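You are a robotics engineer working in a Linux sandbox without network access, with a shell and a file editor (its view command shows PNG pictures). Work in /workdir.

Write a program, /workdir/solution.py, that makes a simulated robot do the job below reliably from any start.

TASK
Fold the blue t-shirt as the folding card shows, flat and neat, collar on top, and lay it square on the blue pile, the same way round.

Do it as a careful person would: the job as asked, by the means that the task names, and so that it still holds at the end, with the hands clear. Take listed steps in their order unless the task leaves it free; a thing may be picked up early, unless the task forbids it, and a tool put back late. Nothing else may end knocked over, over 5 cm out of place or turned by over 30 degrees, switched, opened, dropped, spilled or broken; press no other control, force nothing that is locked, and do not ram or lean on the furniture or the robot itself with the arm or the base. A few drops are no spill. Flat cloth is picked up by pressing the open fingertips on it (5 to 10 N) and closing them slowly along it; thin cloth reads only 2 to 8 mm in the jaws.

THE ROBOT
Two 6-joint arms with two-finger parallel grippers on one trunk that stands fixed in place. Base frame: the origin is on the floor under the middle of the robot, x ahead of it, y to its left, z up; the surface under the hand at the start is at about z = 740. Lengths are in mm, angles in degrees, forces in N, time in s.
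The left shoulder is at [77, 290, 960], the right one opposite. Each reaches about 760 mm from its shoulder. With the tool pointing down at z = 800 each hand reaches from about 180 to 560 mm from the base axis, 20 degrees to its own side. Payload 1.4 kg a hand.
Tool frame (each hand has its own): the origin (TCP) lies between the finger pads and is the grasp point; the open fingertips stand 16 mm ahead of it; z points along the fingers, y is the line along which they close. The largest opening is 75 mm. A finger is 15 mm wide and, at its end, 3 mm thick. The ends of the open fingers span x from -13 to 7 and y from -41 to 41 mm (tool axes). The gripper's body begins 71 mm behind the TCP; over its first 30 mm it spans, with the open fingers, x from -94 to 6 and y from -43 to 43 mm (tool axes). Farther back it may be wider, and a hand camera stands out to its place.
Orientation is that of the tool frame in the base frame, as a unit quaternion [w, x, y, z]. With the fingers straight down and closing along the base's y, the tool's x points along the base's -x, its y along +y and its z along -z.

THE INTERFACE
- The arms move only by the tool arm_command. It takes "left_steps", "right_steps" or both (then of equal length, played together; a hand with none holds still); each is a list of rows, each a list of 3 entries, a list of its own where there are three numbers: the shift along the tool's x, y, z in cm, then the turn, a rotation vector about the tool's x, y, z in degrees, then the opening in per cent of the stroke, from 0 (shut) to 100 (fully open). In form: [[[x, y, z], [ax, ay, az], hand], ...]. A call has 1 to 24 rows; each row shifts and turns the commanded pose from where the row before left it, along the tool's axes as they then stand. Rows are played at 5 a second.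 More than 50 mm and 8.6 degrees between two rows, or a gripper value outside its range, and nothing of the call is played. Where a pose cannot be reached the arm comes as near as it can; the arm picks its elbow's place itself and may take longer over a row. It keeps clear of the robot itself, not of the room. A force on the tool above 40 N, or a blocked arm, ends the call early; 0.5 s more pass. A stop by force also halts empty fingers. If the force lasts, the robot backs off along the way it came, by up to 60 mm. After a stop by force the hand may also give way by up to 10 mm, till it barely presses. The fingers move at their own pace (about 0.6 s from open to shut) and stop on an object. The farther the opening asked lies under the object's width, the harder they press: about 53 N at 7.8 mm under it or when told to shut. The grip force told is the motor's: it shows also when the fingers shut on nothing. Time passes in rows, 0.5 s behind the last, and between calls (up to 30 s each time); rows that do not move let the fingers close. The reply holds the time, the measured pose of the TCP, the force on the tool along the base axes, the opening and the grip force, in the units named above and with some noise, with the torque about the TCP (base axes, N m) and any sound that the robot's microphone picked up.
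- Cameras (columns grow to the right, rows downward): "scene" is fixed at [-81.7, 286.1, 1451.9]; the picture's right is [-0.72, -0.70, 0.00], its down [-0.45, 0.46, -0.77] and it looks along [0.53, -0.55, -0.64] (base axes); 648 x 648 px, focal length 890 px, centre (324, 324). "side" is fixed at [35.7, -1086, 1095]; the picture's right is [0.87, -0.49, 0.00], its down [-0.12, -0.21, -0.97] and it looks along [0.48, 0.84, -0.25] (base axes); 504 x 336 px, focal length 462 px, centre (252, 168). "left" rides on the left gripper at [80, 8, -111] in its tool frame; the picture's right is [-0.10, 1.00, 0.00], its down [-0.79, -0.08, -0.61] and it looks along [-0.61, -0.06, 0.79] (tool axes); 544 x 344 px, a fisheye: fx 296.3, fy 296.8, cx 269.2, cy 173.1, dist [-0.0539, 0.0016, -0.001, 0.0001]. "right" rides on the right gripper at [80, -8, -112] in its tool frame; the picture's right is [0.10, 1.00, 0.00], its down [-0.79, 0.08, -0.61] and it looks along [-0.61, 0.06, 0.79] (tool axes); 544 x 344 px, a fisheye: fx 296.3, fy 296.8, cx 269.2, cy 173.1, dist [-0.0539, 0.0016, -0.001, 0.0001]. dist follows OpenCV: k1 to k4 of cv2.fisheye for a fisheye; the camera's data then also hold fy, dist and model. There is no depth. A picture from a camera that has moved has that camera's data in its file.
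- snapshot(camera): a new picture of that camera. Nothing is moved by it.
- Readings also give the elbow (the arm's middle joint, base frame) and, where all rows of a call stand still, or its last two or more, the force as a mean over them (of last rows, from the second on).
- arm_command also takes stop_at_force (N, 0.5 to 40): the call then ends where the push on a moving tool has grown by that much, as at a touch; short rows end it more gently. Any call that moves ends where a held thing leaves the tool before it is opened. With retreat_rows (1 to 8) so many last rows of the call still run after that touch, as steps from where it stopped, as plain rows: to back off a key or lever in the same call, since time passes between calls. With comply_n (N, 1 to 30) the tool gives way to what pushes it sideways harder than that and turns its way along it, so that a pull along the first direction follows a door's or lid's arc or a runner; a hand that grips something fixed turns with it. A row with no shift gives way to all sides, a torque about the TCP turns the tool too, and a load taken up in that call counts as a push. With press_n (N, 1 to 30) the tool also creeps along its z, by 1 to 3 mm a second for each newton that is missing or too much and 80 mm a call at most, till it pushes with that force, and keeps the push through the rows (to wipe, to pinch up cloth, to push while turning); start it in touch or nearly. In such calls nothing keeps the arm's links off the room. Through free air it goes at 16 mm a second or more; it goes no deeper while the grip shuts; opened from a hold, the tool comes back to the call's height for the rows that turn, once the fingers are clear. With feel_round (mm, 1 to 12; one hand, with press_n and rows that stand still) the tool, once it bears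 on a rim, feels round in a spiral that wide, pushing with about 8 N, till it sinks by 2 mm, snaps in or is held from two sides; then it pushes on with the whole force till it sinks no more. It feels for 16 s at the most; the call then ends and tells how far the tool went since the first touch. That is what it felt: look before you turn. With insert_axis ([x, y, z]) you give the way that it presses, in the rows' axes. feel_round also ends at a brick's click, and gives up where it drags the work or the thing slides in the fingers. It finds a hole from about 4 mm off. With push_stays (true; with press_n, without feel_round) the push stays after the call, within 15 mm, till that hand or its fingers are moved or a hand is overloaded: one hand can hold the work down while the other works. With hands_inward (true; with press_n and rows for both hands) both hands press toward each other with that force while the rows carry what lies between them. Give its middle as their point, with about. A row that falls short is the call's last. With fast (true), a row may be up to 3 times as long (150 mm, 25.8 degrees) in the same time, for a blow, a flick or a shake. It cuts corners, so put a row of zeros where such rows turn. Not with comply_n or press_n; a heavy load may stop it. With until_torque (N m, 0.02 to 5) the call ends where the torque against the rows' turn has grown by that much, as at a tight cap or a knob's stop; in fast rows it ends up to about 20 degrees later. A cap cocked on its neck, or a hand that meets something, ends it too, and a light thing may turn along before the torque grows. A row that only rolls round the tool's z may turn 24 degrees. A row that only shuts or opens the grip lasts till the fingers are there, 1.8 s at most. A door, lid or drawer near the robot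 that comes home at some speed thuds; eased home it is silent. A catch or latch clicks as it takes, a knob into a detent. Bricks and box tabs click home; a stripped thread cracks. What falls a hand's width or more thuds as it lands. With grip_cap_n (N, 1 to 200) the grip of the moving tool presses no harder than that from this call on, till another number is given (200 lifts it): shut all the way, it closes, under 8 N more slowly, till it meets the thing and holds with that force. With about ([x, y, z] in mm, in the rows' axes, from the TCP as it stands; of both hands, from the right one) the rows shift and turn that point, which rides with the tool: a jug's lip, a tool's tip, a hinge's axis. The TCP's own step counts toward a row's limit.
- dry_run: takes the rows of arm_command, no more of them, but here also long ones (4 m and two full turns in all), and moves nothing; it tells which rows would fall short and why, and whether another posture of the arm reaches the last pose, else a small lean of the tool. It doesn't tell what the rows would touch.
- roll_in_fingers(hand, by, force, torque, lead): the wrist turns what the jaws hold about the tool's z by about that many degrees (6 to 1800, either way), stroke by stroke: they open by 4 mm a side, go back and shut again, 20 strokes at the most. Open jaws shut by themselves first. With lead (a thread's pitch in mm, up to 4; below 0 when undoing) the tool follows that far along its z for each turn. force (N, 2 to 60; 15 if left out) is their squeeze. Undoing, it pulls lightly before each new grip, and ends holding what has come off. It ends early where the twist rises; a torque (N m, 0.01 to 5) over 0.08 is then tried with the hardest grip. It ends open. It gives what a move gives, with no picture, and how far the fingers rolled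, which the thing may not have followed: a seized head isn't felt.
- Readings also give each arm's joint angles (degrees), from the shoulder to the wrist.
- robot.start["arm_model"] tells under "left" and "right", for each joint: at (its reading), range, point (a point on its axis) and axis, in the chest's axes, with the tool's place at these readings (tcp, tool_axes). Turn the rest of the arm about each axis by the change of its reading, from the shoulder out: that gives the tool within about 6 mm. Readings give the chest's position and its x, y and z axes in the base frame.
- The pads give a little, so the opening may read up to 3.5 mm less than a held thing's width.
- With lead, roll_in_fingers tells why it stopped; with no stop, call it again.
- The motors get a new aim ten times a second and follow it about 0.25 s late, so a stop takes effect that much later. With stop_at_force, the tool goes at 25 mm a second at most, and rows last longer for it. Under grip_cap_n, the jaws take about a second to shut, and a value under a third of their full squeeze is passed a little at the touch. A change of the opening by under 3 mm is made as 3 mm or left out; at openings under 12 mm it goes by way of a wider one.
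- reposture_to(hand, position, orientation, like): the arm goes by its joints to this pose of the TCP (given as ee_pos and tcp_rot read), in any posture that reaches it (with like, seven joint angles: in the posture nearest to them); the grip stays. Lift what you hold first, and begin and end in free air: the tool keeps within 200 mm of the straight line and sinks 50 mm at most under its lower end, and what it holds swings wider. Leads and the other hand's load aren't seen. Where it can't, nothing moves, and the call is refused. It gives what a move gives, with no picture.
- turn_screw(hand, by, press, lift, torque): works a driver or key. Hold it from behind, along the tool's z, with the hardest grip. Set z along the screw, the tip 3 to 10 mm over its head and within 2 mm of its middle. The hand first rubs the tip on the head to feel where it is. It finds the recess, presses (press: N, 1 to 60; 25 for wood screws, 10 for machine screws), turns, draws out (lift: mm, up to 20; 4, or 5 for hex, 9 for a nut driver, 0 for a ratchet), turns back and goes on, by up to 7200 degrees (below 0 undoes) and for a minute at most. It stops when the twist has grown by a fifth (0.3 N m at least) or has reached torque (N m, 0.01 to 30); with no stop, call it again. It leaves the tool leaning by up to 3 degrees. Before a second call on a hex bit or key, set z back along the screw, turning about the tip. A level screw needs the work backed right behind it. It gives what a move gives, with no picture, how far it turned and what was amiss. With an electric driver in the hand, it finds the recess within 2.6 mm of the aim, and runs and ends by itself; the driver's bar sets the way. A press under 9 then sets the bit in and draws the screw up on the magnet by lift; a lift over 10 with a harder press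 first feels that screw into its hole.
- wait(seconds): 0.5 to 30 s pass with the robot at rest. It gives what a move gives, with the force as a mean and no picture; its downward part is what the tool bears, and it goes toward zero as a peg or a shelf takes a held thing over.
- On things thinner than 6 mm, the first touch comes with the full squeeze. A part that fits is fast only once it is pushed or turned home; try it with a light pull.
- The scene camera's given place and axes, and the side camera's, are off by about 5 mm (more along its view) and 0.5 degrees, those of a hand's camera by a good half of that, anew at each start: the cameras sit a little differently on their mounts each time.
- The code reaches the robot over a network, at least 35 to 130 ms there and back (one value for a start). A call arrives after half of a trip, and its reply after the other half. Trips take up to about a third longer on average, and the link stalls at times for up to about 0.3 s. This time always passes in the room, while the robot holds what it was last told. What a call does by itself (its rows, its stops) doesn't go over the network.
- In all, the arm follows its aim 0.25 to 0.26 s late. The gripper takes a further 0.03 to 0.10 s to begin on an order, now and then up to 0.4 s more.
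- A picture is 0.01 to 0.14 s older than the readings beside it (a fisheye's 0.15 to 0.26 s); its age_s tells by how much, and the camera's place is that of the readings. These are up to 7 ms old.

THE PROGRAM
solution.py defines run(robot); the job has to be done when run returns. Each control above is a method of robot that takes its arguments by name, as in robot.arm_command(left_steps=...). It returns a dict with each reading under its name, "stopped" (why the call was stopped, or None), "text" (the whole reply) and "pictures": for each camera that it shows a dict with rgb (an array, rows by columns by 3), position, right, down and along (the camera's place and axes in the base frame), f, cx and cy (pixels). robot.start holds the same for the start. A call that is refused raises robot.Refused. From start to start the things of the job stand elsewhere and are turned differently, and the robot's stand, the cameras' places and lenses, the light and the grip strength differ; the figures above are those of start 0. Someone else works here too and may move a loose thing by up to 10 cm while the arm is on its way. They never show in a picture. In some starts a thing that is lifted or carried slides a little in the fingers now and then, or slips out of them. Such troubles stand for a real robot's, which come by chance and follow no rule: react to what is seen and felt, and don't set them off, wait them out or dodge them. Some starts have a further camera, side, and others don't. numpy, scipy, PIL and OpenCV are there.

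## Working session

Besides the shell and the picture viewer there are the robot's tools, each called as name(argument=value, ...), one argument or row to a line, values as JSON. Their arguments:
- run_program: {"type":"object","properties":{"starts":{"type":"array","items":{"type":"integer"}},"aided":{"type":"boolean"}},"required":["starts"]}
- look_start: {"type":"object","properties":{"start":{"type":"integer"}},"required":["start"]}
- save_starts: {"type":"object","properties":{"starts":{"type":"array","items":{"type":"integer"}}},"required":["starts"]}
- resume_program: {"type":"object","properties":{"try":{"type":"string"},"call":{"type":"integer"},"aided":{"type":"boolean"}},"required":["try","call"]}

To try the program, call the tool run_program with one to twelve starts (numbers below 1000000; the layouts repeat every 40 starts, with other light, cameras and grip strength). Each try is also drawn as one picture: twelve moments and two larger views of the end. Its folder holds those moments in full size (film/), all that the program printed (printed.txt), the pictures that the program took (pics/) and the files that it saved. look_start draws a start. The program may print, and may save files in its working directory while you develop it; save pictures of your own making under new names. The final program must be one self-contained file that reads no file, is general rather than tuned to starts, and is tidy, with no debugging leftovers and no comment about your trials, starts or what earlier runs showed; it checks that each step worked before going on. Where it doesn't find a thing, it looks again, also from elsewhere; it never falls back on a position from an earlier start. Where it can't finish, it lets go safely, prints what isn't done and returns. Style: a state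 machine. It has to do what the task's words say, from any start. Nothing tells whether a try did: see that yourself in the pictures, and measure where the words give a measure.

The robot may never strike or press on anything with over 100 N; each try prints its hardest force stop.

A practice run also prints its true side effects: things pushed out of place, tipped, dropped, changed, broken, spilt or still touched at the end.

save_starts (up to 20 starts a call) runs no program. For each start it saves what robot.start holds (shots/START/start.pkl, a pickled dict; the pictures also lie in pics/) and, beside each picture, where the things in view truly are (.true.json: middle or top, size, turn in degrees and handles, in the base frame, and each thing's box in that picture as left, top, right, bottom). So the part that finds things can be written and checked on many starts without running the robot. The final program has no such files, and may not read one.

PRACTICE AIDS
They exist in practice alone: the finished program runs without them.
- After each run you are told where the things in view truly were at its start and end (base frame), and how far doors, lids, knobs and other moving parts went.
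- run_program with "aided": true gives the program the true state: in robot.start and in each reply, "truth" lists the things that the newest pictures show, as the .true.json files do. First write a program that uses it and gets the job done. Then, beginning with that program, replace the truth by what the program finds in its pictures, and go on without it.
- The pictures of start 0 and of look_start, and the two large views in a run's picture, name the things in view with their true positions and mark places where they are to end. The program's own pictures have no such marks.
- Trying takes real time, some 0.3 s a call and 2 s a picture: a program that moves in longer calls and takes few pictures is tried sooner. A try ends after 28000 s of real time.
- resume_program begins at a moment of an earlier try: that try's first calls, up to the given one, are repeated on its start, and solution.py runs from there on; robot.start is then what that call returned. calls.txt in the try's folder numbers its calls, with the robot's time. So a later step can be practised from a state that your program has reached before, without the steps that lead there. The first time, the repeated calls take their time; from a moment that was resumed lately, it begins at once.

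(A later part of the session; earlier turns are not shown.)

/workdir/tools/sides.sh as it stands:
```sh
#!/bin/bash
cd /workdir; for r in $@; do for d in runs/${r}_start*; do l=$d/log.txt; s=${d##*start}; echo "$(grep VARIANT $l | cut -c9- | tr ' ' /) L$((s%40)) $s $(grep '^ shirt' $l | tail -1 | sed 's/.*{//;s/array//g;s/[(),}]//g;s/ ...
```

run_program(
  starts=[50,51,66,73,78,68,90,91,106,113,118,108],
  aided=true,
)

```text
start 50: the program ran to its end; ended at 66 s after 37 calls; force stops 0; side effects: none; picture: runs/033_start50/film.png
truly, at the start (base frame, mm): blue t-shirt middle [427.0, -73.0, 742.0], its own corners (two of the hem, then the upper outer ends) [[230.0, -279.0, 742.0], [169.0, 48.0, 742.0], [493.0, 196.0, 743.0], [586.0, -300.0, 743.0]], the middle of its top edge [626.0, -36.0, 742.0], 100% lying open; folded blue t-shirt middle [341.0, -436.0, 792.0], turned -83.0 degrees; folded blue t-shirt middle [354.0, -431.0, 771.0], turned -82.0 degrees; folded blue t-shirt middle [347.0, -428.0, 750.0], turned -84.0 degrees; folding card middle [622.0, -564.0, 873.0], turned -87.0 degrees
truly, at the end (base frame, mm): blue t-shirt middle [438.0, -84.0, 748.0], its own corners (two of the hem, then the upper outer ends) [[231.0, -171.0, 753.0], [211.0, -47.0, 757.0], [564.0, -121.0, 771.0], [561.0, -5.0, 752.0]], the middle of its top edge [634.0, -60.0, 742.0], 46% lying open; folded blue t-shirt middle [341.0, -436.0, 792.0], turned -83.0 degrees; folded blue t-shirt middle [354.0, -431.0, 771.0], turned -82.0 degrees; folded blue t-shirt middle [347.0, -428.0, 750.0], turned -84.0 degrees; grey tote middle [596.0, 550.0, 777.0], turned 0.0 degrees

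start 51: the program ran to its end; ended at 65 s after 38 calls; force stops 0; side effects: none; picture: runs/033_start51/film.png
truly, at the start (base frame, mm): blue t-shirt middle [433.0, 82.0, 742.0], its own corners (two of the hem, then the upper outer ends) [[188.0, -65.0, 742.0], [217.0, 267.0, 742.0], [569.0, 323.0, 743.0], [525.0, -179.0, 742.0]], the middle of its top edge [635.0, 64.0, 742.0], 100% lying open; folded blue t-shirt middle [308.0, -431.0, 792.0], turned -90.0 degrees; folded blue t-shirt middle [321.0, -432.0, 771.0], turned -89.0 degrees; folded blue t-shirt middle [313.0, -428.0, 750.0], turned -91.0 degrees
truly, at the end (base frame, mm): blue t-shirt middle [440.0, 73.0, 747.0], its own corners (two of the hem, then the upper outer ends) [[213.0, 27.0, 749.0], [228.0, 171.0, 754.0], [557.0, -5.0, 752.0], [569.0, 125.0, 750.0]], the middle of its top edge [636.0, 47.0, 742.0], 49% lying open; folded blue t-shirt middle [308.0, -431.0, 792.0], turned -90.0 degrees; folded blue t-shirt middle [321.0, -432.0, 771.0], turned -89.0 degrees; folded blue t-shirt middle [313.0, -428.0, 750.0], turned -91.0 degrees; folding card middle [603.0, -519.0, 873.0], turned -91.0 degrees

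start 66: the program ran to its end; ended at 81 s after 47 calls; force stops 0; side effects: none; picture: runs/033_start66/film.png
truly, at the start (base frame, mm): blue t-shirt middle [434.0, 135.0, 742.0], its own corners (two of the hem, then the upper outer ends) [[219.0, -52.0, 742.0], [188.0, 279.0, 742.0], [525.0, 397.0, 743.0], [572.0, -105.0, 743.0]], the middle of its top edge [636.0, 154.0, 742.0], 100% lying open; folded blue t-shirt middle [314.0, -304.0, 792.0], turned -86.0 degrees; folded blue t-shirt middle [327.0, -302.0, 771.0], turned -85.0 degrees; folded blue t-shirt middle [321.0, -299.0, 750.0], turned -88.0 degrees
truly, at the end (base frame, mm): blue t-shirt middle [435.0, 123.0, 748.0], its own corners (two of the hem, then the upper outer ends) [[227.0, 27.0, 749.0], [201.0, 173.0, 747.0], [560.0, 80.0, 752.0], [548.0, 195.0, 753.0]], the middle of its top edge [633.0, 143.0, 742.0], 51% lying open; folded blue t-shirt middle [314.0, -304.0, 792.0], turned -86.0 degrees; folded blue t-shirt middle [327.0, -302.0, 771.0], turned -85.0 degrees; folded blue t-shirt middle [321.0, -299.0, 750.0], turned -88.0 degrees; folding card middle [597.0, -450.0, 873.0], turned -91.0 degrees

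start 73: the program ran to its end; ended at 79 s after 47 calls; force stops 0; side effects: none; picture: runs/033_start73/film.png
truly, at the start (base frame, mm): blue t-shirt middle [432.0, 162.0, 742.0], its own corners (two of the hem, then the upper outer ends) [[239.0, -48.0, 742.0], [172.0, 279.0, 742.0], [494.0, 432.0, 743.0], [595.0, -62.0, 743.0]], the middle of its top edge [631.0, 203.0, 742.0], 100% lying open; folded blue t-shirt middle [310.0, -328.0, 792.0], turned -84.0 degrees; folded blue t-shirt middle [323.0, -323.0, 771.0], turned -83.0 degrees; folded blue t-shirt middle [316.0, -320.0, 750.0], turned -85.0 degrees
truly, at the end (base frame, mm): blue t-shirt middle [418.0, 114.0, 747.0], its own corners (two of the hem, then the upper outer ends) [[212.0, -6.0, 747.0], [185.0, 147.0, 748.0], [554.0, 86.0, 751.0], [523.0, 164.0, 760.0]], the middle of its top edge [611.0, 163.0, 742.0], 53% lying open; folded blue t-shirt middle [310.0, -328.0, 792.0], turned -84.0 degrees; folded blue t-shirt middle [323.0, -323.0, 771.0], turned -83.0 degrees; folded blue t-shirt middle [316.0, -320.0, 750.0], turned -85.0 degrees; folding card middle [630.0, -425.0, 873.0], turned -74.0 degrees

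start 78: the program ran to its end; ended at 64 s after 38 calls; force stops 0; side effects: none; picture: runs/033_start78/film.png
truly, at the start (base frame, mm): blue t-shirt middle [416.0, 92.0, 742.0], its own corners (two of the hem, then the upper outer ends) [[196.0, -90.0, 742.0], [174.0, 243.0, 742.0], [514.0, 352.0, 743.0], [548.0, -152.0, 743.0]], the middle of its top edge [618.0, 106.0, 742.0], 100% lying open; folded blue t-shirt middle [302.0, -366.0, 792.0], turned -83.0 degrees; folded blue t-shirt middle [314.0, -361.0, 771.0], turned -82.0 degrees; folded blue t-shirt middle [307.0, -358.0, 750.0], turned -85.0 degrees
truly, at the end (base frame, mm): blue t-shirt middle [427.0, 94.0, 747.0], its own corners (two of the hem, then the upper outer ends) [[212.0, 8.0, 747.0], [196.0, 152.0, 747.0], [544.0, 37.0, 760.0], [550.0, 166.0, 748.0]], the middle of its top edge [626.0, 108.0, 742.0], 51% lying open; folded blue t-shirt middle [302.0, -366.0, 792.0], turned -83.0 degrees; folded blue t-shirt middle [314.0, -361.0, 771.0], turned -82.0 degrees; folded blue t-shirt middle [307.0, -358.0, 750.0], turned -85.0 degrees; folding card middle [675.0, -441.0, 873.0], turned -92.0 degrees

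start 68: the program ran to its end; ended at 67 s after 39 calls; force stops 0; side effects: none; picture: runs/033_start68/film.png
truly, at the start (base frame, mm): blue t-shirt middle [426.0, 15.0, 742.0], its own corners (two of the hem, then the upper outer ends) [[203.0, -163.0, 742.0], [187.0, 170.0, 742.0], [528.0, 273.0, 743.0], [553.0, -231.0, 743.0]], the middle of its top edge [629.0, 25.0, 742.0], 100% lying open; folded blue t-shirt middle [316.0, -370.0, 792.0], turned -100.0 degrees; folded blue t-shirt middle [325.0, -380.0, 771.0], turned -98.0 degrees; folded blue t-shirt middle [320.0, -374.0, 750.0], turned -101.0 degrees
truly, at the end (base frame, mm): blue t-shirt middle [433.0, 19.0, 748.0], its own corners (two of the hem, then the upper outer ends) [[219.0, -56.0, 755.0], [208.0, 76.0, 752.0], [561.0, -44.0, 757.0], [561.0, 75.0, 760.0]], the middle of its top edge [630.0, 30.0, 742.0], 48% lying open; folded blue t-shirt middle [316.0, -370.0, 792.0], turned -100.0 degrees; folded blue t-shirt middle [325.0, -380.0, 771.0], turned -98.0 degrees; folded blue t-shirt middle [320.0, -374.0, 750.0], turned -101.0 degrees; folding card middle [629.0, -519.0, 873.0], turned -97.0 degrees

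start 90: the program ran to its end; ended at 69 s after 37 calls; force stops 0; side effects: none; picture: runs/033_start90/film.png
truly, at the start (base frame, mm): blue t-shirt middle [427.0, -73.0, 742.0], its own corners (two of the hem, then the upper outer ends) [[230.0, -279.0, 742.0], [169.0, 48.0, 742.0], [493.0, 196.0, 743.0], [586.0, -300.0, 743.0]], the middle of its top edge [626.0, -36.0, 742.0], 100% lying open; folded blue t-shirt middle [341.0, -436.0, 792.0], turned -83.0 degrees; folded blue t-shirt middle [354.0, -431.0, 771.0], turned -82.0 degrees; folded blue t-shirt middle [347.0, -428.0, 750.0], turned -84.0 degrees
truly, at the end (base frame, mm): blue t-shirt middle [442.0, -79.0, 748.0], its own corners (two of the hem, then the upper outer ends) [[233.0, -175.0, 746.0], [213.0, -38.0, 752.0], [571.0, -125.0, 761.0], [543.0, -3.0, 749.0]], the middle of its top edge [638.0, -48.0, 742.0], 49% lying open; folded blue t-shirt middle [341.0, -436.0, 792.0], turned -83.0 degrees; folded blue t-shirt middle [354.0, -431.0, 771.0], turned -82.0 degrees; folded blue t-shirt middle [347.0, -428.0, 750.0], turned -84.0 degrees; grey tote middle [596.0, 550.0, 777.0], turned 0.0 degrees; folding card middle [625.0, -573.0, 873.0], turned -87.0 degrees

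start 91: the program ran to its end; ended at 66 s after 38 calls; force stops 0; side effects: none; picture: runs/033_start91/film.png
truly, at the start (base frame, mm): blue t-shirt middle [433.0, 82.0, 742.0], its own corners (two of the hem, then the upper outer ends) [[188.0, -65.0, 742.0], [217.0, 267.0, 742.0], [569.0, 323.0, 743.0], [525.0, -179.0, 742.0]], the middle of its top edge [635.0, 64.0, 742.0], 100% lying open; folded blue t-shirt middle [308.0, -431.0, 792.0], turned -90.0 degrees; folded blue t-shirt middle [321.0, -432.0, 771.0], turned -89.0 degrees; folded blue t-shirt middle [313.0, -428.0, 750.0], turned -91.0 degrees
truly, at the end (base frame, mm): blue t-shirt middle [451.0, 78.0, 748.0], its own corners (two of the hem, then the upper outer ends) [[232.0, 46.0, 746.0], [231.0, 175.0, 747.0], [554.0, 0.0, 755.0], [587.0, 121.0, 761.0]], the middle of its top edge [649.0, 60.0, 742.0], 49% lying open; folded blue t-shirt middle [308.0, -431.0, 792.0], turned -90.0 degrees; folded blue t-shirt middle [321.0, -432.0, 771.0], turned -89.0 degrees; folded blue t-shirt middle [313.0, -428.0, 750.0], turned -91.0 degrees; folding card middle [603.0, -519.0, 873.0], turned -91.0 degrees

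start 106: the program ran to its end; ended at 87 s after 47 calls; force stops 0; side effects: none; picture: runs/033_start106/film.png
truly, at the start (base frame, mm): blue t-shirt middle [434.0, 135.0, 742.0], its own corners (two of the hem, then the upper outer ends) [[219.0, -52.0, 742.0], [188.0, 279.0, 742.0], [525.0, 397.0, 743.0], [572.0, -105.0, 743.0]], the middle of its top edge [636.0, 154.0, 742.0], 100% lying open; folded blue t-shirt middle [314.0, -304.0, 792.0], turned -86.0 degrees; folded blue t-shirt middle [327.0, -302.0, 771.0], turned -85.0 degrees; folded blue t-shirt middle [321.0, -299.0, 750.0], turned -88.0 degrees
truly, at the end (base frame, mm): blue t-shirt middle [443.0, 129.0, 748.0], its own corners (two of the hem, then the upper outer ends) [[233.0, 16.0, 747.0], [211.0, 168.0, 746.0], [579.0, 110.0, 754.0], [560.0, 182.0, 760.0]], the middle of its top edge [640.0, 163.0, 742.0], 53% lying open; folded blue t-shirt middle [314.0, -304.0, 792.0], turned -86.0 degrees; folded blue t-shirt middle [327.0, -302.0, 771.0], turned -85.0 degrees; folded blue t-shirt middle [321.0, -299.0, 750.0], turned -88.0 degrees; folding card middle [597.0, -450.0, 873.0], turned -91.0 degrees

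start 113: the program ran to its end; ended at 88 s after 48 calls; force stops 0; side effects: none; picture: runs/033_start113/film.png
truly, at the start (base frame, mm): blue t-shirt middle [432.0, 162.0, 742.0], its own corners (two of the hem, then the upper outer ends) [[239.0, -48.0, 742.0], [172.0, 279.0, 742.0], [494.0, 432.0, 743.0], [595.0, -62.0, 743.0]], the middle of its top edge [631.0, 203.0, 742.0], 100% lying open; folded blue t-shirt middle [310.0, -328.0, 792.0], turned -84.0 degrees; folded blue t-shirt middle [323.0, -323.0, 771.0], turned -83.0 degrees; folded blue t-shirt middle [316.0, -320.0, 750.0], turned -85.0 degrees
truly, at the end (base frame, mm): blue t-shirt middle [414.0, 110.0, 748.0], its own corners (two of the hem, then the upper outer ends) [[202.0, 12.0, 746.0], [198.0, 186.0, 758.0], [543.0, 67.0, 755.0], [536.0, 168.0, 748.0]], the middle of its top edge [609.0, 147.0, 742.0], 50% lying open; folded blue t-shirt middle [310.0, -328.0, 792.0], turned -84.0 degrees; folded blue t-shirt middle [323.0, -323.0, 771.0], turned -83.0 degrees; folded blue t-shirt middle [316.0, -320.0, 750.0], turned -85.0 degrees; folding card middle [630.0, -425.0, 873.0], turned -74.0 degrees

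start 118: the program ran to its end; ended at 64 s after 37 calls; force stops 0; side effects: none; picture: runs/033_start118/film.png
truly, at the start (base frame, mm): blue t-shirt middle [416.0, 92.0, 742.0], its own corners (two of the hem, then the upper outer ends) [[196.0, -90.0, 742.0], [174.0, 243.0, 742.0], [514.0, 352.0, 743.0], [548.0, -152.0, 743.0]], the middle of its top edge [618.0, 106.0, 742.0], 100% lying open; folded blue t-shirt middle [302.0, -366.0, 792.0], turned -83.0 degrees; folded blue t-shirt middle [314.0, -361.0, 771.0], turned -82.0 degrees; folded blue t-shirt middle [307.0, -358.0, 750.0], turned -85.0 degrees
truly, at the end (base frame, mm): blue t-shirt middle [432.0, 97.0, 748.0], its own corners (two of the hem, then the upper outer ends) [[218.0, -1.0, 747.0], [204.0, 148.0, 748.0], [555.0, 46.0, 757.0], [552.0, 159.0, 754.0]], the middle of its top edge [627.0, 127.0, 742.0], 52% lying open; folded blue t-shirt middle [302.0, -366.0, 792.0], turned -83.0 degrees; folded blue t-shirt middle [314.0, -361.0, 771.0], turned -82.0 degrees; folded blue t-shirt middle [307.0, -358.0, 750.0], turned -85.0 degrees; folding card middle [675.0, -441.0, 873.0], turned -92.0 degrees

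start 108: the program ran to its end; ended at 67 s after 38 calls; force stops 0; side effects: none; picture: runs/033_start108/film.png
truly, at the start (base frame, mm): blue t-shirt middle [426.0, 15.0, 742.0], its own corners (two of the hem, then the upper outer ends) [[203.0, -163.0, 742.0], [187.0, 170.0, 742.0], [528.0, 273.0, 743.0], [553.0, -231.0, 743.0]], the middle of its top edge [629.0, 25.0, 742.0], 100% lying open; folded blue t-shirt middle [316.0, -370.0, 792.0], turned -100.0 degrees; folded blue t-shirt middle [325.0, -380.0, 771.0], turned -98.0 degrees; folded blue t-shirt middle [320.0, -374.0, 750.0], turned -101.0 degrees
truly, at the end (base frame, mm): blue t-shirt middle [435.0, 11.0, 748.0], its own corners (two of the hem, then the upper outer ends) [[218.0, -53.0, 750.0], [212.0, 78.0, 754.0], [561.0, -48.0, 753.0], [564.0, 72.0, 747.0]], the middle of its top edge [632.0, 9.0, 742.0], 49% lying open; folded blue t-shirt middle [316.0, -370.0, 792.0], turned -100.0 degrees; folded blue t-shirt middle [325.0, -380.0, 771.0], turned -98.0 degrees; folded blue t-shirt middle [320.0, -374.0, 750.0], turned -101.0 degrees; folding card middle [614.0, -516.0, 873.0], turned -92.0 degrees
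```

```bash
cd /workdir; tools/sides.sh 033; python3 tools/rv.py v/s31.png 033 "50 51 66 73 78 68/90 91 106 113 118 108" inspect_shirt:-1
```

```text
66/40/0.68 L10 50  [77 83]  [66 86 ] None [[13 -63 14] [9 63 18] [350 -54 32] [361 62 13]] top 36
66/40/0.68 L11 51  [85 84]  [79 85] None [[16 -75 10] [11 70 15] [361 -59 13] [355 71 11]] top 29
66/40/0.68 L26 66  [88 86]  [83 88] None [[19 -82 10] [9 66 8] [356 -64 13] [356 52 14]] top 27
66/40/0.68 L28 68  [79 82]  [74 89] None [[17 -67 16] [13 65 13] [359 -72 18] [365 47 21]] top 29
66/40/0.68 L33 73  [88 84]  [95  94] None [[4 -84 8] [9 71 9] [357 -66 12] [343 17 21]] top 30
66/40/0.68 L38 78  [90 81]  [85 87] None [[18 -83 8] [12 62 8] [351 -78 21] [366 50 9]] top 28
66/58/0.68 L26 106  [91 87]  [93 84 ] None [[8 -80 8] [12 73 7] [365 -45 15] [359 29 21]] top 38
66/58/0.68 L28 108  [79 92]  [67 89] None [[18 -67 11] [12 64 15] [361 -64 14] [364 56 8]] top 29
66/58/0.68 L33 113  [84 82]  [93 82] [41 116] [[4 -73 7] [22 100 19] [349 -60 16] [355 41 9]] top 36
66/58/0.68 L38 118  [83 83]  [88 94] None [[14 -89 8] [19 60 9] [354 -85 18] [365 27 15]] top 28
66/58/0.68 L10 90  [79  80]  [83 86] None [[8 -67 7] [9 72 13] [349 -68 22] [340 57 10]] top 30
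66/58/0.68 L11 91  [87 74]  [83 92 ] None [[14 -63 7] [-3 65 8] [339 -70 16] [357 54 22]] top 36
```

View /workdir/v/s31.png

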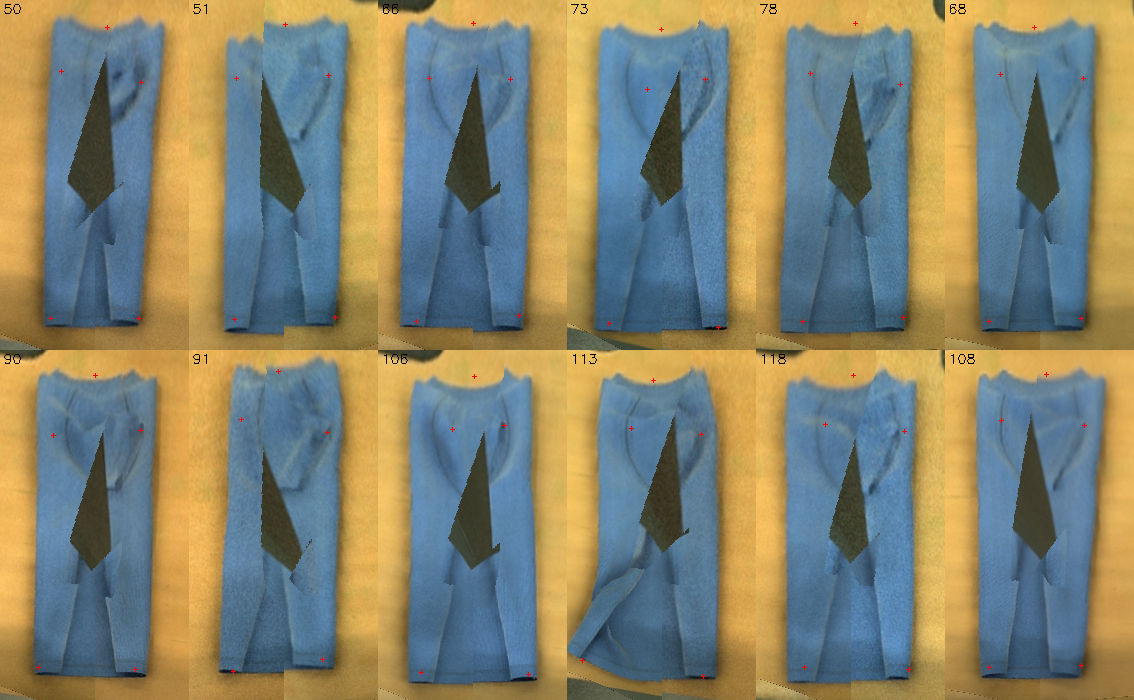

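```bash
cd /workdir; wc -l prog/*.py; cat tools/mk.sh; cat prog/a_base.py prog/b_arms.py
```

```text
  116 prog/a_base.py
  234 prog/b_arms.py
  279 prog/c_eyes.py
  650 prog/d_job.py
  106 prog/z_dev.py
 1385 total
#!/bin/bash
# mk.sh [variant file]: dev build;  mk.sh final: the plain program
cd /workdir; if [ "$1" = final ]; then cat prog/[a-d]_*.py > solution.py; else cat prog/[a-d]_*.py prog/z_dev.py $1 > solution.py; fi; python3 -m py_compile solution.py
"""Fold the t-shirt as the card shows and lay it, print up, on the pile.

The job is a state machine (class Job).  Each state looks at the cloth, does
one step and names the state that checks it.  Lengths are in mm, angles in
degrees and forces in N.
"""
import re
from collections import Counter, namedtuple

import cv2
import numpy as np
from scipy.optimize import least_squares
from scipy.spatial.transform import Rotation

TABLE = 739.0
UP = np.array([0.0, 0.0, 1.0])
HANDS = ("left", "right")
SIDE = {"left": 1, "right": -1}
HAND_ON = {1: "left", -1: "right"}
OTHER = {"left": "right", "right": "left"}


class GiveUp(Exception):
    """The job can't be carried on; the message says why."""


# --------------------------------------------------------------------------
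# Geometry
# --------------------------------------------------------------------------

def dot(a, b):
    return (a * b).sum(-1)


def norm(vector):
    return np.linalg.norm(vector, axis=-1)


def unit(vector):
    return vector / np.maximum(norm(vector), 1e-9)[..., None]


def turn(vector):
    """Rotation matrix of a rotation vector."""
    return Rotation.from_rotvec(vector, degrees=True).as_matrix()


def turn_between(first, second):
    """Rotation vector from one set of axes to another, in the first."""
    return Rotation.from_matrix(first.T @ second).as_rotvec(degrees=True)


def toward(angle):
    return np.array([np.cos(np.radians(angle)), np.sin(np.radians(angle)), 0.0])


def heading(vector):
    return np.degrees(np.arctan2(vector[1], vector[0]))


def wrap(angle):
    return (angle + 180) % 360 - 180


def ease(share):
    return (1 - np.cos(np.pi * share)) / 2


def shares(count):
    """Equal steps from just above 0 to 1."""
    return np.arange(1, count + 1) / count


def mix(first, second, share):
    return np.asarray(first, float) * (1 - share) + np.asarray(second, float) * share


def signed_distance(polygon, points):
    """Distance of 2D points from a polygon, below zero inside it."""
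    edge = np.roll(polygon, -1, 0) - polygon
    offset = points[:, None] - polygon
    along = np.clip(dot(offset, edge) / np.maximum(dot(edge, edge), 1e-9), 0, 1)
    distance = norm(offset - along[..., None] * edge).min(1)
    spans = (offset[..., 1] < 0) != (offset[..., 1] < edge[:, 1])
    slope = edge[:, 0] / np.where(edge[:, 1] == 0, 1e-9, edge[:, 1])
    crossings = (spans & (offset[..., 0] < offset[..., 1] * slope)).sum(1)
    return np.where(crossings % 2, -distance, distance)


class Frame:
    """A garment's place on a level top: u runs to its collar, v to the left."""

    def __init__(self, origin, angle, level=TABLE):
        self.origin = np.array([origin[0], origin[1], level], float)
        self.angle = float(angle)
        self.u, self.v = toward(angle), toward(angle + 90)

    def __call__(self, u, v, height=0.0):
        return self.origin + u * self.u + v * self.v + height * UP

    def moved(self, u, v, angle=0.0):
        return Frame(self(u, v), self.angle + angle, self.origin[2])

    def towards(self, other, share):
        return Frame(mix(self.origin, other.origin, share),
                     mix(self.angle, other.angle, share), self.origin[2])

    def place(self, outline):
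        """Base x, y of points given as u, v."""
        return self.origin[:2] + outline @ np.array([self.u[:2], self.v[:2]])

    def local(self, points):
        """u, v of points given in the base frame."""
        return (points[..., :2] - self.origin[:2]) @ np.array([self.u[:2], self.v[:2]]).T


# --------------------------------------------------------------------------
# The arms: reach, clearance and motion
# --------------------------------------------------------------------------

SHOULDER = {"left": np.array([60.0, 300.0, 960.0]), "right": np.array([60.0, -300.0, 960.0])}
UPPER_ARM, FOREARM, WRIST, TOOL_LENGTH, TOOL_OFFSET = 264.0, 252.3, 74.0, 166.3, 44.0
FOREARM_BEND = 13.76
FINGERTIP = np.array([0.0, 0.0, 16.0])
FINGERS_DOWN = np.diag([-1.0, 1.0, -1.0])
STIFFNESS = np.array([80, 80, 80, 10, 10, 10]) * 1000.0    # N mm per radian
FRICTION_LAG = np.radians([0.2, 1.0, 0.55, 0.85, 0.6, 1.3])
OPEN, EMPTY = 75.0, 0.9                                    # jaw openings

# Balls that cover a hand (x, y, z in tool axes, radius), and the arm before it.
HAND_BALLS = np.array(
    [[80, 0, -111, 24], [45, 0, -120, 12], [-44, 0, -120, 33], [-44, 0, -155, 33], [-30, 0, -55, 16]]
    + [[x, y, -86, 20] for x in (-78, -44, -10) for y in (-28, 28)], float)
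RADII = np.r_[[58] * 9, 48, 42, 42, HAND_BALLS[:, 3]]
TRUNK_MIDDLE, TRUNK_HALF = np.array([30.0, 0.0, 835.0]), np.array([130.0, 470.0, 58.0])
ANGLE_GRID = np.stack(np.meshgrid(*[np.arange(-3.0, 4.0)] * 3), -1).reshape(-1, 3)

# A point of a hand's path: fingertips, (yaw, tilt, lean), opening, force that the fingertips exert.
NO_FORCE = np.zeros(3)
Way = namedtuple("Way", "tip angles gap force", defaults=(NO_FORCE,))


def between(first, second, share):
    return Way(*(mix(a, b, share) for a, b in zip(first, second)))


def stride(first, second):
    """How many rows at full speed lie between two points of a path."""
    return max(norm(second.tip - first.tip) / 43, norm(np.subtract(second.angles, first.angles)) / 7.5)


def tool_axes(angles):
    """Tool axes for rows of (yaw, tilt, lean); all zero is fingers straight down."""
    yaw, tilt, lean = np.atleast_2d(angles).T
    return Rotation.from_euler("ZXY", np.c_[yaw, lean, -tilt], degrees=True).as_matrix() @ FINGERS_DOWN


def hand_angles(axes):
    yaw, lean, tilt = Rotation.from_matrix(axes @ FINGERS_DOWN).as_euler("ZXY", degrees=True)
    return np.array([yaw, -tilt, lean])


class Posture:
    """An arm's joints (as they read) and links for each of several hand angles at one fingertip place."""

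    def __init__(self, hand, tip, angles, offsets):
        self.axes = tool_axes(angles)
        self.tcp = tip - self.axes @ FINGERTIP
        x, z = self.axes[..., 0], self.axes[..., 2]
        wrist = self.tcp - TOOL_LENGTH * z - TOOL_OFFSET * x
        out = unit((wrist - SHOULDER[hand]) * [1, 1, 0])
        across = np.cross(UP, out)
        link = unit(z - dot(z, across)[:, None] * across)
        link_x = np.cross(across, link)
        knuckle, shoulder = wrist - WRIST * link, SHOULDER[hand] + 20 * out
        span = knuckle - shoulder
        self.stretch = norm(span)
        bend = np.arccos(np.clip((self.stretch ** 2 - UPPER_ARM ** 2 - FOREARM ** 2)
                                 / (2 * UPPER_ARM * FOREARM), -1, 1))
        rise = (np.arctan2(dot(span, out), span[:, 2])
                - np.arctan2(FOREARM * np.sin(bend), UPPER_ARM + FOREARM * np.cos(bend)))
        pitch = np.arctan2(dot(link, out), link[:, 2]) % (2 * np.pi)
        self.joints = np.degrees(np.stack([
            np.arctan2(out[:, 1], out[:, 0]), rise, bend, pitch - rise - bend - np.radians(FOREARM_BEND),
            np.arcsin(np.clip(dot(z, across), -1, 1)),
            np.arctan2(dot(x, np.cross(z, link_x)), dot(x, link_x))], 1)) - offsets
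        elbow = shoulder + UPPER_ARM * (np.sin(rise)[:, None] * out + np.cos(rise)[:, None] * UP)
        self.hinges = [(UP, SHOULDER[hand]), (across[0], shoulder[0]), (across[0], elbow[0]),
                       (across[0], knuckle[0]), (np.cross(link[0], across[0]), wrist[0]), (z[0], wrist[0])]
        crook = mix(elbow, knuckle, 0.25) + 45 * np.cross(unit(knuckle - elbow), across)
        arm = ([mix(shoulder, elbow, s) for s in (0.3, 0.5, 0.7, 0.85, 1)]
               + [mix(crook, knuckle, s) for s in (0, 0.25, 0.5, 0.75, 1)] + [wrist, wrist - 60 * link_x])
        gripper = self.tcp[:, None] + np.einsum("nij,mj->nmi", self.axes, HAND_BALLS[:, :3])
        self.balls = np.concatenate([np.stack(arm, 1), gripper], 1)

    def trouble(self, other=None):
        """By how much each posture oversteps the reach or comes too near to something."""
        limits = 3 * (abs(self.joints[:, 3:]) - [83, 75, 108]).max(1)
        low, radii = self.balls[:, 5:], RADII[5:]
        outside = abs(low - TRUNK_MIDDLE) - TRUNK_HALF
        gaps = [low[..., 2] - TABLE - radii - 6,
                norm(np.maximum(outside, 0)) + np.minimum(outside.max(-1), 0) - radii - 16]
        if other is not None:
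            gaps.append((norm(self.balls[:, :, None] - other) - RADII[:, None] - RADII).min(-1) - 24)
        return np.max([self.stretch - 499, 170 - self.stretch, limits] + [-g.min(1) for g in gaps], 0)

    def jacobian(self):
        return np.array([np.r_[np.cross(axis, self.tcp[0] - point), axis] for axis, point in self.hinges]).T


class Arms:
    """Plays fingertip paths, allowing for the joints' give and for what their readings are off by."""

    PARKED = {"left": np.array([300.0, 330.0, 910.0]), "right": np.array([290.0, -310.0, 910.0])}

    def __init__(self, robot):
        self.robot = robot
        self.reading = robot.start
        self.offsets = {hand: np.zeros(6) for hand in HANDS}  # true joint angles less those read
        self.drift = {hand: np.zeros(6) for hand in HANDS}    # which way each joint last went
        self.trim = {hand: np.zeros(3) for hand in HANDS}     # what the aim is found to miss by
        self.aim = {hand: self.read(hand) for hand in HANDS}
        self.way = {hand: self.felt(hand) for hand in HANDS}

    def read(self, hand):
        w, x, y, z = self.reading[hand + "_tcp_rot"]
        return np.array(self.reading[hand + "_ee_pos"], float), Rotation.from_quat([x, y, z, w]).as_matrix()

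    def gap(self, hand):
        return self.reading[hand + "_finger_gap"]

    def force(self, hand):
        return np.array(self.reading[hand + "_ft_force"], float)

    def levers(self, hand):
        """How a degree at each joint turns and shifts the tool, in its own axes."""
        tcp, axes = self.read(hand)
        jacobian = self.posture(hand, tcp + axes @ FINGERTIP, hand_angles(axes)).jacobian()
        return np.vstack([axes.T @ jacobian[3:], axes.T @ np.radians(jacobian[:3])])

    def felt(self, hand):
        """Where a hand is, by its readings."""
        (tcp, axes), error = self.read(hand), self.levers(hand) @ self.offsets[hand]
        tcp, axes = tcp + axes @ error[3:], axes @ turn(error[:3])
        return Way(tcp + axes @ FINGERTIP, hand_angles(axes), self.gap(hand))

    def posture(self, hand, tip, angles):
        return Posture(hand, tip, angles, self.offsets[hand])

    def reachable(self, hand, tip, wanted, weights=(1, 1, 1), near=None, other=None):
        """The hand angles nearest to those wanted that the arm can take, and the trouble left."""
        wanted = np.array(wanted, float)
        if near is None or abs(wanted - near).max() < 15:
            trouble = self.posture(hand, tip, wanted).trouble(other)[0]
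            if trouble <= 0:
                return wanted, trouble
        best = wanted if near is None else near
        for step in (25, 10, 4, 1.5) if near is None else (4, 4, 1.5):
            angles = best + ANGLE_GRID * step
            troubles = self.posture(hand, tip, angles).trouble(other)
            choice = (norm((angles - wanted) * weights) + 6 * np.maximum(troubles, 0)).argmin()
            best, trouble = angles[choice], troubles[choice]
        return best, trouble

    def settle(self, hands, axes=(1, 1, 1)):
        """Take what the hands miss their places by out of the moves that follow."""
        for hand in hands:
            self.trim[hand] = self.trim[hand] + np.clip(self.way[hand].tip - self.felt(hand).tip, -12, 12) * axes

    def travel(self, goals, weights=(1, 1, 1)):
        """Go straight to the goals (hand: Way) through free air, starting and ending gently."""
        ends, count = {}, 0
        for hand, goal in goals.items():
            self.trim[hand] = np.zeros(3)
            goal = goal._replace(angles=self.reachable(hand, goal.tip, goal.angles, weights)[0])
            if stride(self.way[hand], goal) > 0.1 or abs(goal.gap - self.way[hand].gap) > 2:
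                ends[hand], count = goal, max(count, int(1.3 * stride(self.way[hand], goal)) + 2)
        return not ends or self.move({hand: [between(self.way[hand], end, mix(share, ease(share), 0.5))
                                             for share in shares(count)] for hand, end in ends.items()})

    def parked(self, hand):
        return Way(self.PARKED[hand], (0, 0, 0), OPEN)

    def move(self, paths, weights=(1, 1, 1)):
        """Follow paths (hand: list of Way, equally long).  False if that was cut short."""
        hands = sorted(paths, key=SIDE.get)
        aims, starts = [], [self.way[hand] for hand in hands]
        for ends in zip(*(paths[hand] for hand in hands)):
            for share in shares(int(max(map(stride, starts, ends))) + 1):
                aim = {}
                for hand, start, end in zip(hands, starts, ends):
                    aim[hand] = self.plan(hand, between(start, end, share), weights, mind_other=hand == hands[-1])
                aims.append(aim)
            starts = ends
        return self.play(aims)

    def plan(self, hand, way, weights, mind_other):
        """The pose to command for the next point of a path."""
        last, other = self.way[hand], self.way[OTHER[hand]]
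        balls = self.posture(OTHER[hand], other.tip, other.angles).balls[0] if mind_other else None
        angles = self.reachable(hand, way.tip, way.angles, weights, last.angles, balls)[0]
        posture = self.posture(hand, way.tip, angles)
        moved = posture.joints[0] - self.posture(hand, last.tip, last.angles).joints[0]
        self.drift[hand] = np.clip(self.drift[hand] + moved / 0.7, -1, 1)
        jacobian = posture.jacobian()
        lead = jacobian @ (self.drift[hand] * FRICTION_LAG + way.force @ jacobian[:3] / STIFFNESS
                           - np.radians(self.offsets[hand]))
        self.way[hand] = way._replace(angles=angles)
        return (posture.tcp[0] + lead[:3] + self.trim[hand],
                turn(np.degrees(lead[3:])) @ posture.axes[0], float(way.gap))

    def rows(self, aims):
        """Rows of arm_command that lead through the aims, and the aim that each belongs to."""
        rows, poses, at = [], [], dict(self.aim)
        for index, aim in enumerate(aims):
            steps = {hand: (goal[0] - at[hand][0], turn_between(at[hand][1], goal[1])) for hand, goal in aim.items()}
            count = int(np.ceil(max(max(norm(shift) / 49, norm(spin) / 8.5, 1) for shift, spin in steps.values())))
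            for _ in range(count):
                row = {}
                for hand, (shift, spin) in steps.items():
                    tcp, axes = at[hand]
                    row[hand] = [(axes.T @ shift / count / 10).tolist(), (spin / count).tolist(),
                                 float(np.clip(100 * aim[hand][2] / OPEN, 0, 100))]
                    at[hand] = tcp + shift / count, axes @ turn(spin / count)
                rows.append(row)
                poses.append((index, dict(at)))
        return rows, poses

    def play(self, aims):
        while aims:
            rows, poses = self.rows(aims)
            count = int(np.ceil(len(rows) / np.ceil(len(rows) / 24)))
            self.reading = self.robot.arm_command(
                **{hand + "_steps": [row[hand] for row in rows[:count]] for hand in aims[0]})
            stop = self.reading["stopped"]
            short = dict(re.findall(r"(left|right) hand out of reach[^\n]*?row (\d+)", self.reading["text"]))
            cut = [int(row) for row in list(short.values()) + re.findall(r"in row (\d+)", stop or "")]
            played = min(cut + [count])
            index, self.aim = poses[played - 1]
            for hand in aims[0] if stop else short:
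                self.aim[hand] = self.read(hand)
            holding = all(self.gap(hand) > EMPTY for hand in aims[0])
            if stop and not ("left the tool" in stop and holding):
                self.way.update({hand: self.felt(hand)._replace(gap=aims[index][hand][2]) for hand in aims[0]})
                return False
            unfinished = not cut and played < len(poses) and poses[played][0] == index
            aims = aims[index if unfinished else index + 1:]
        return True
```

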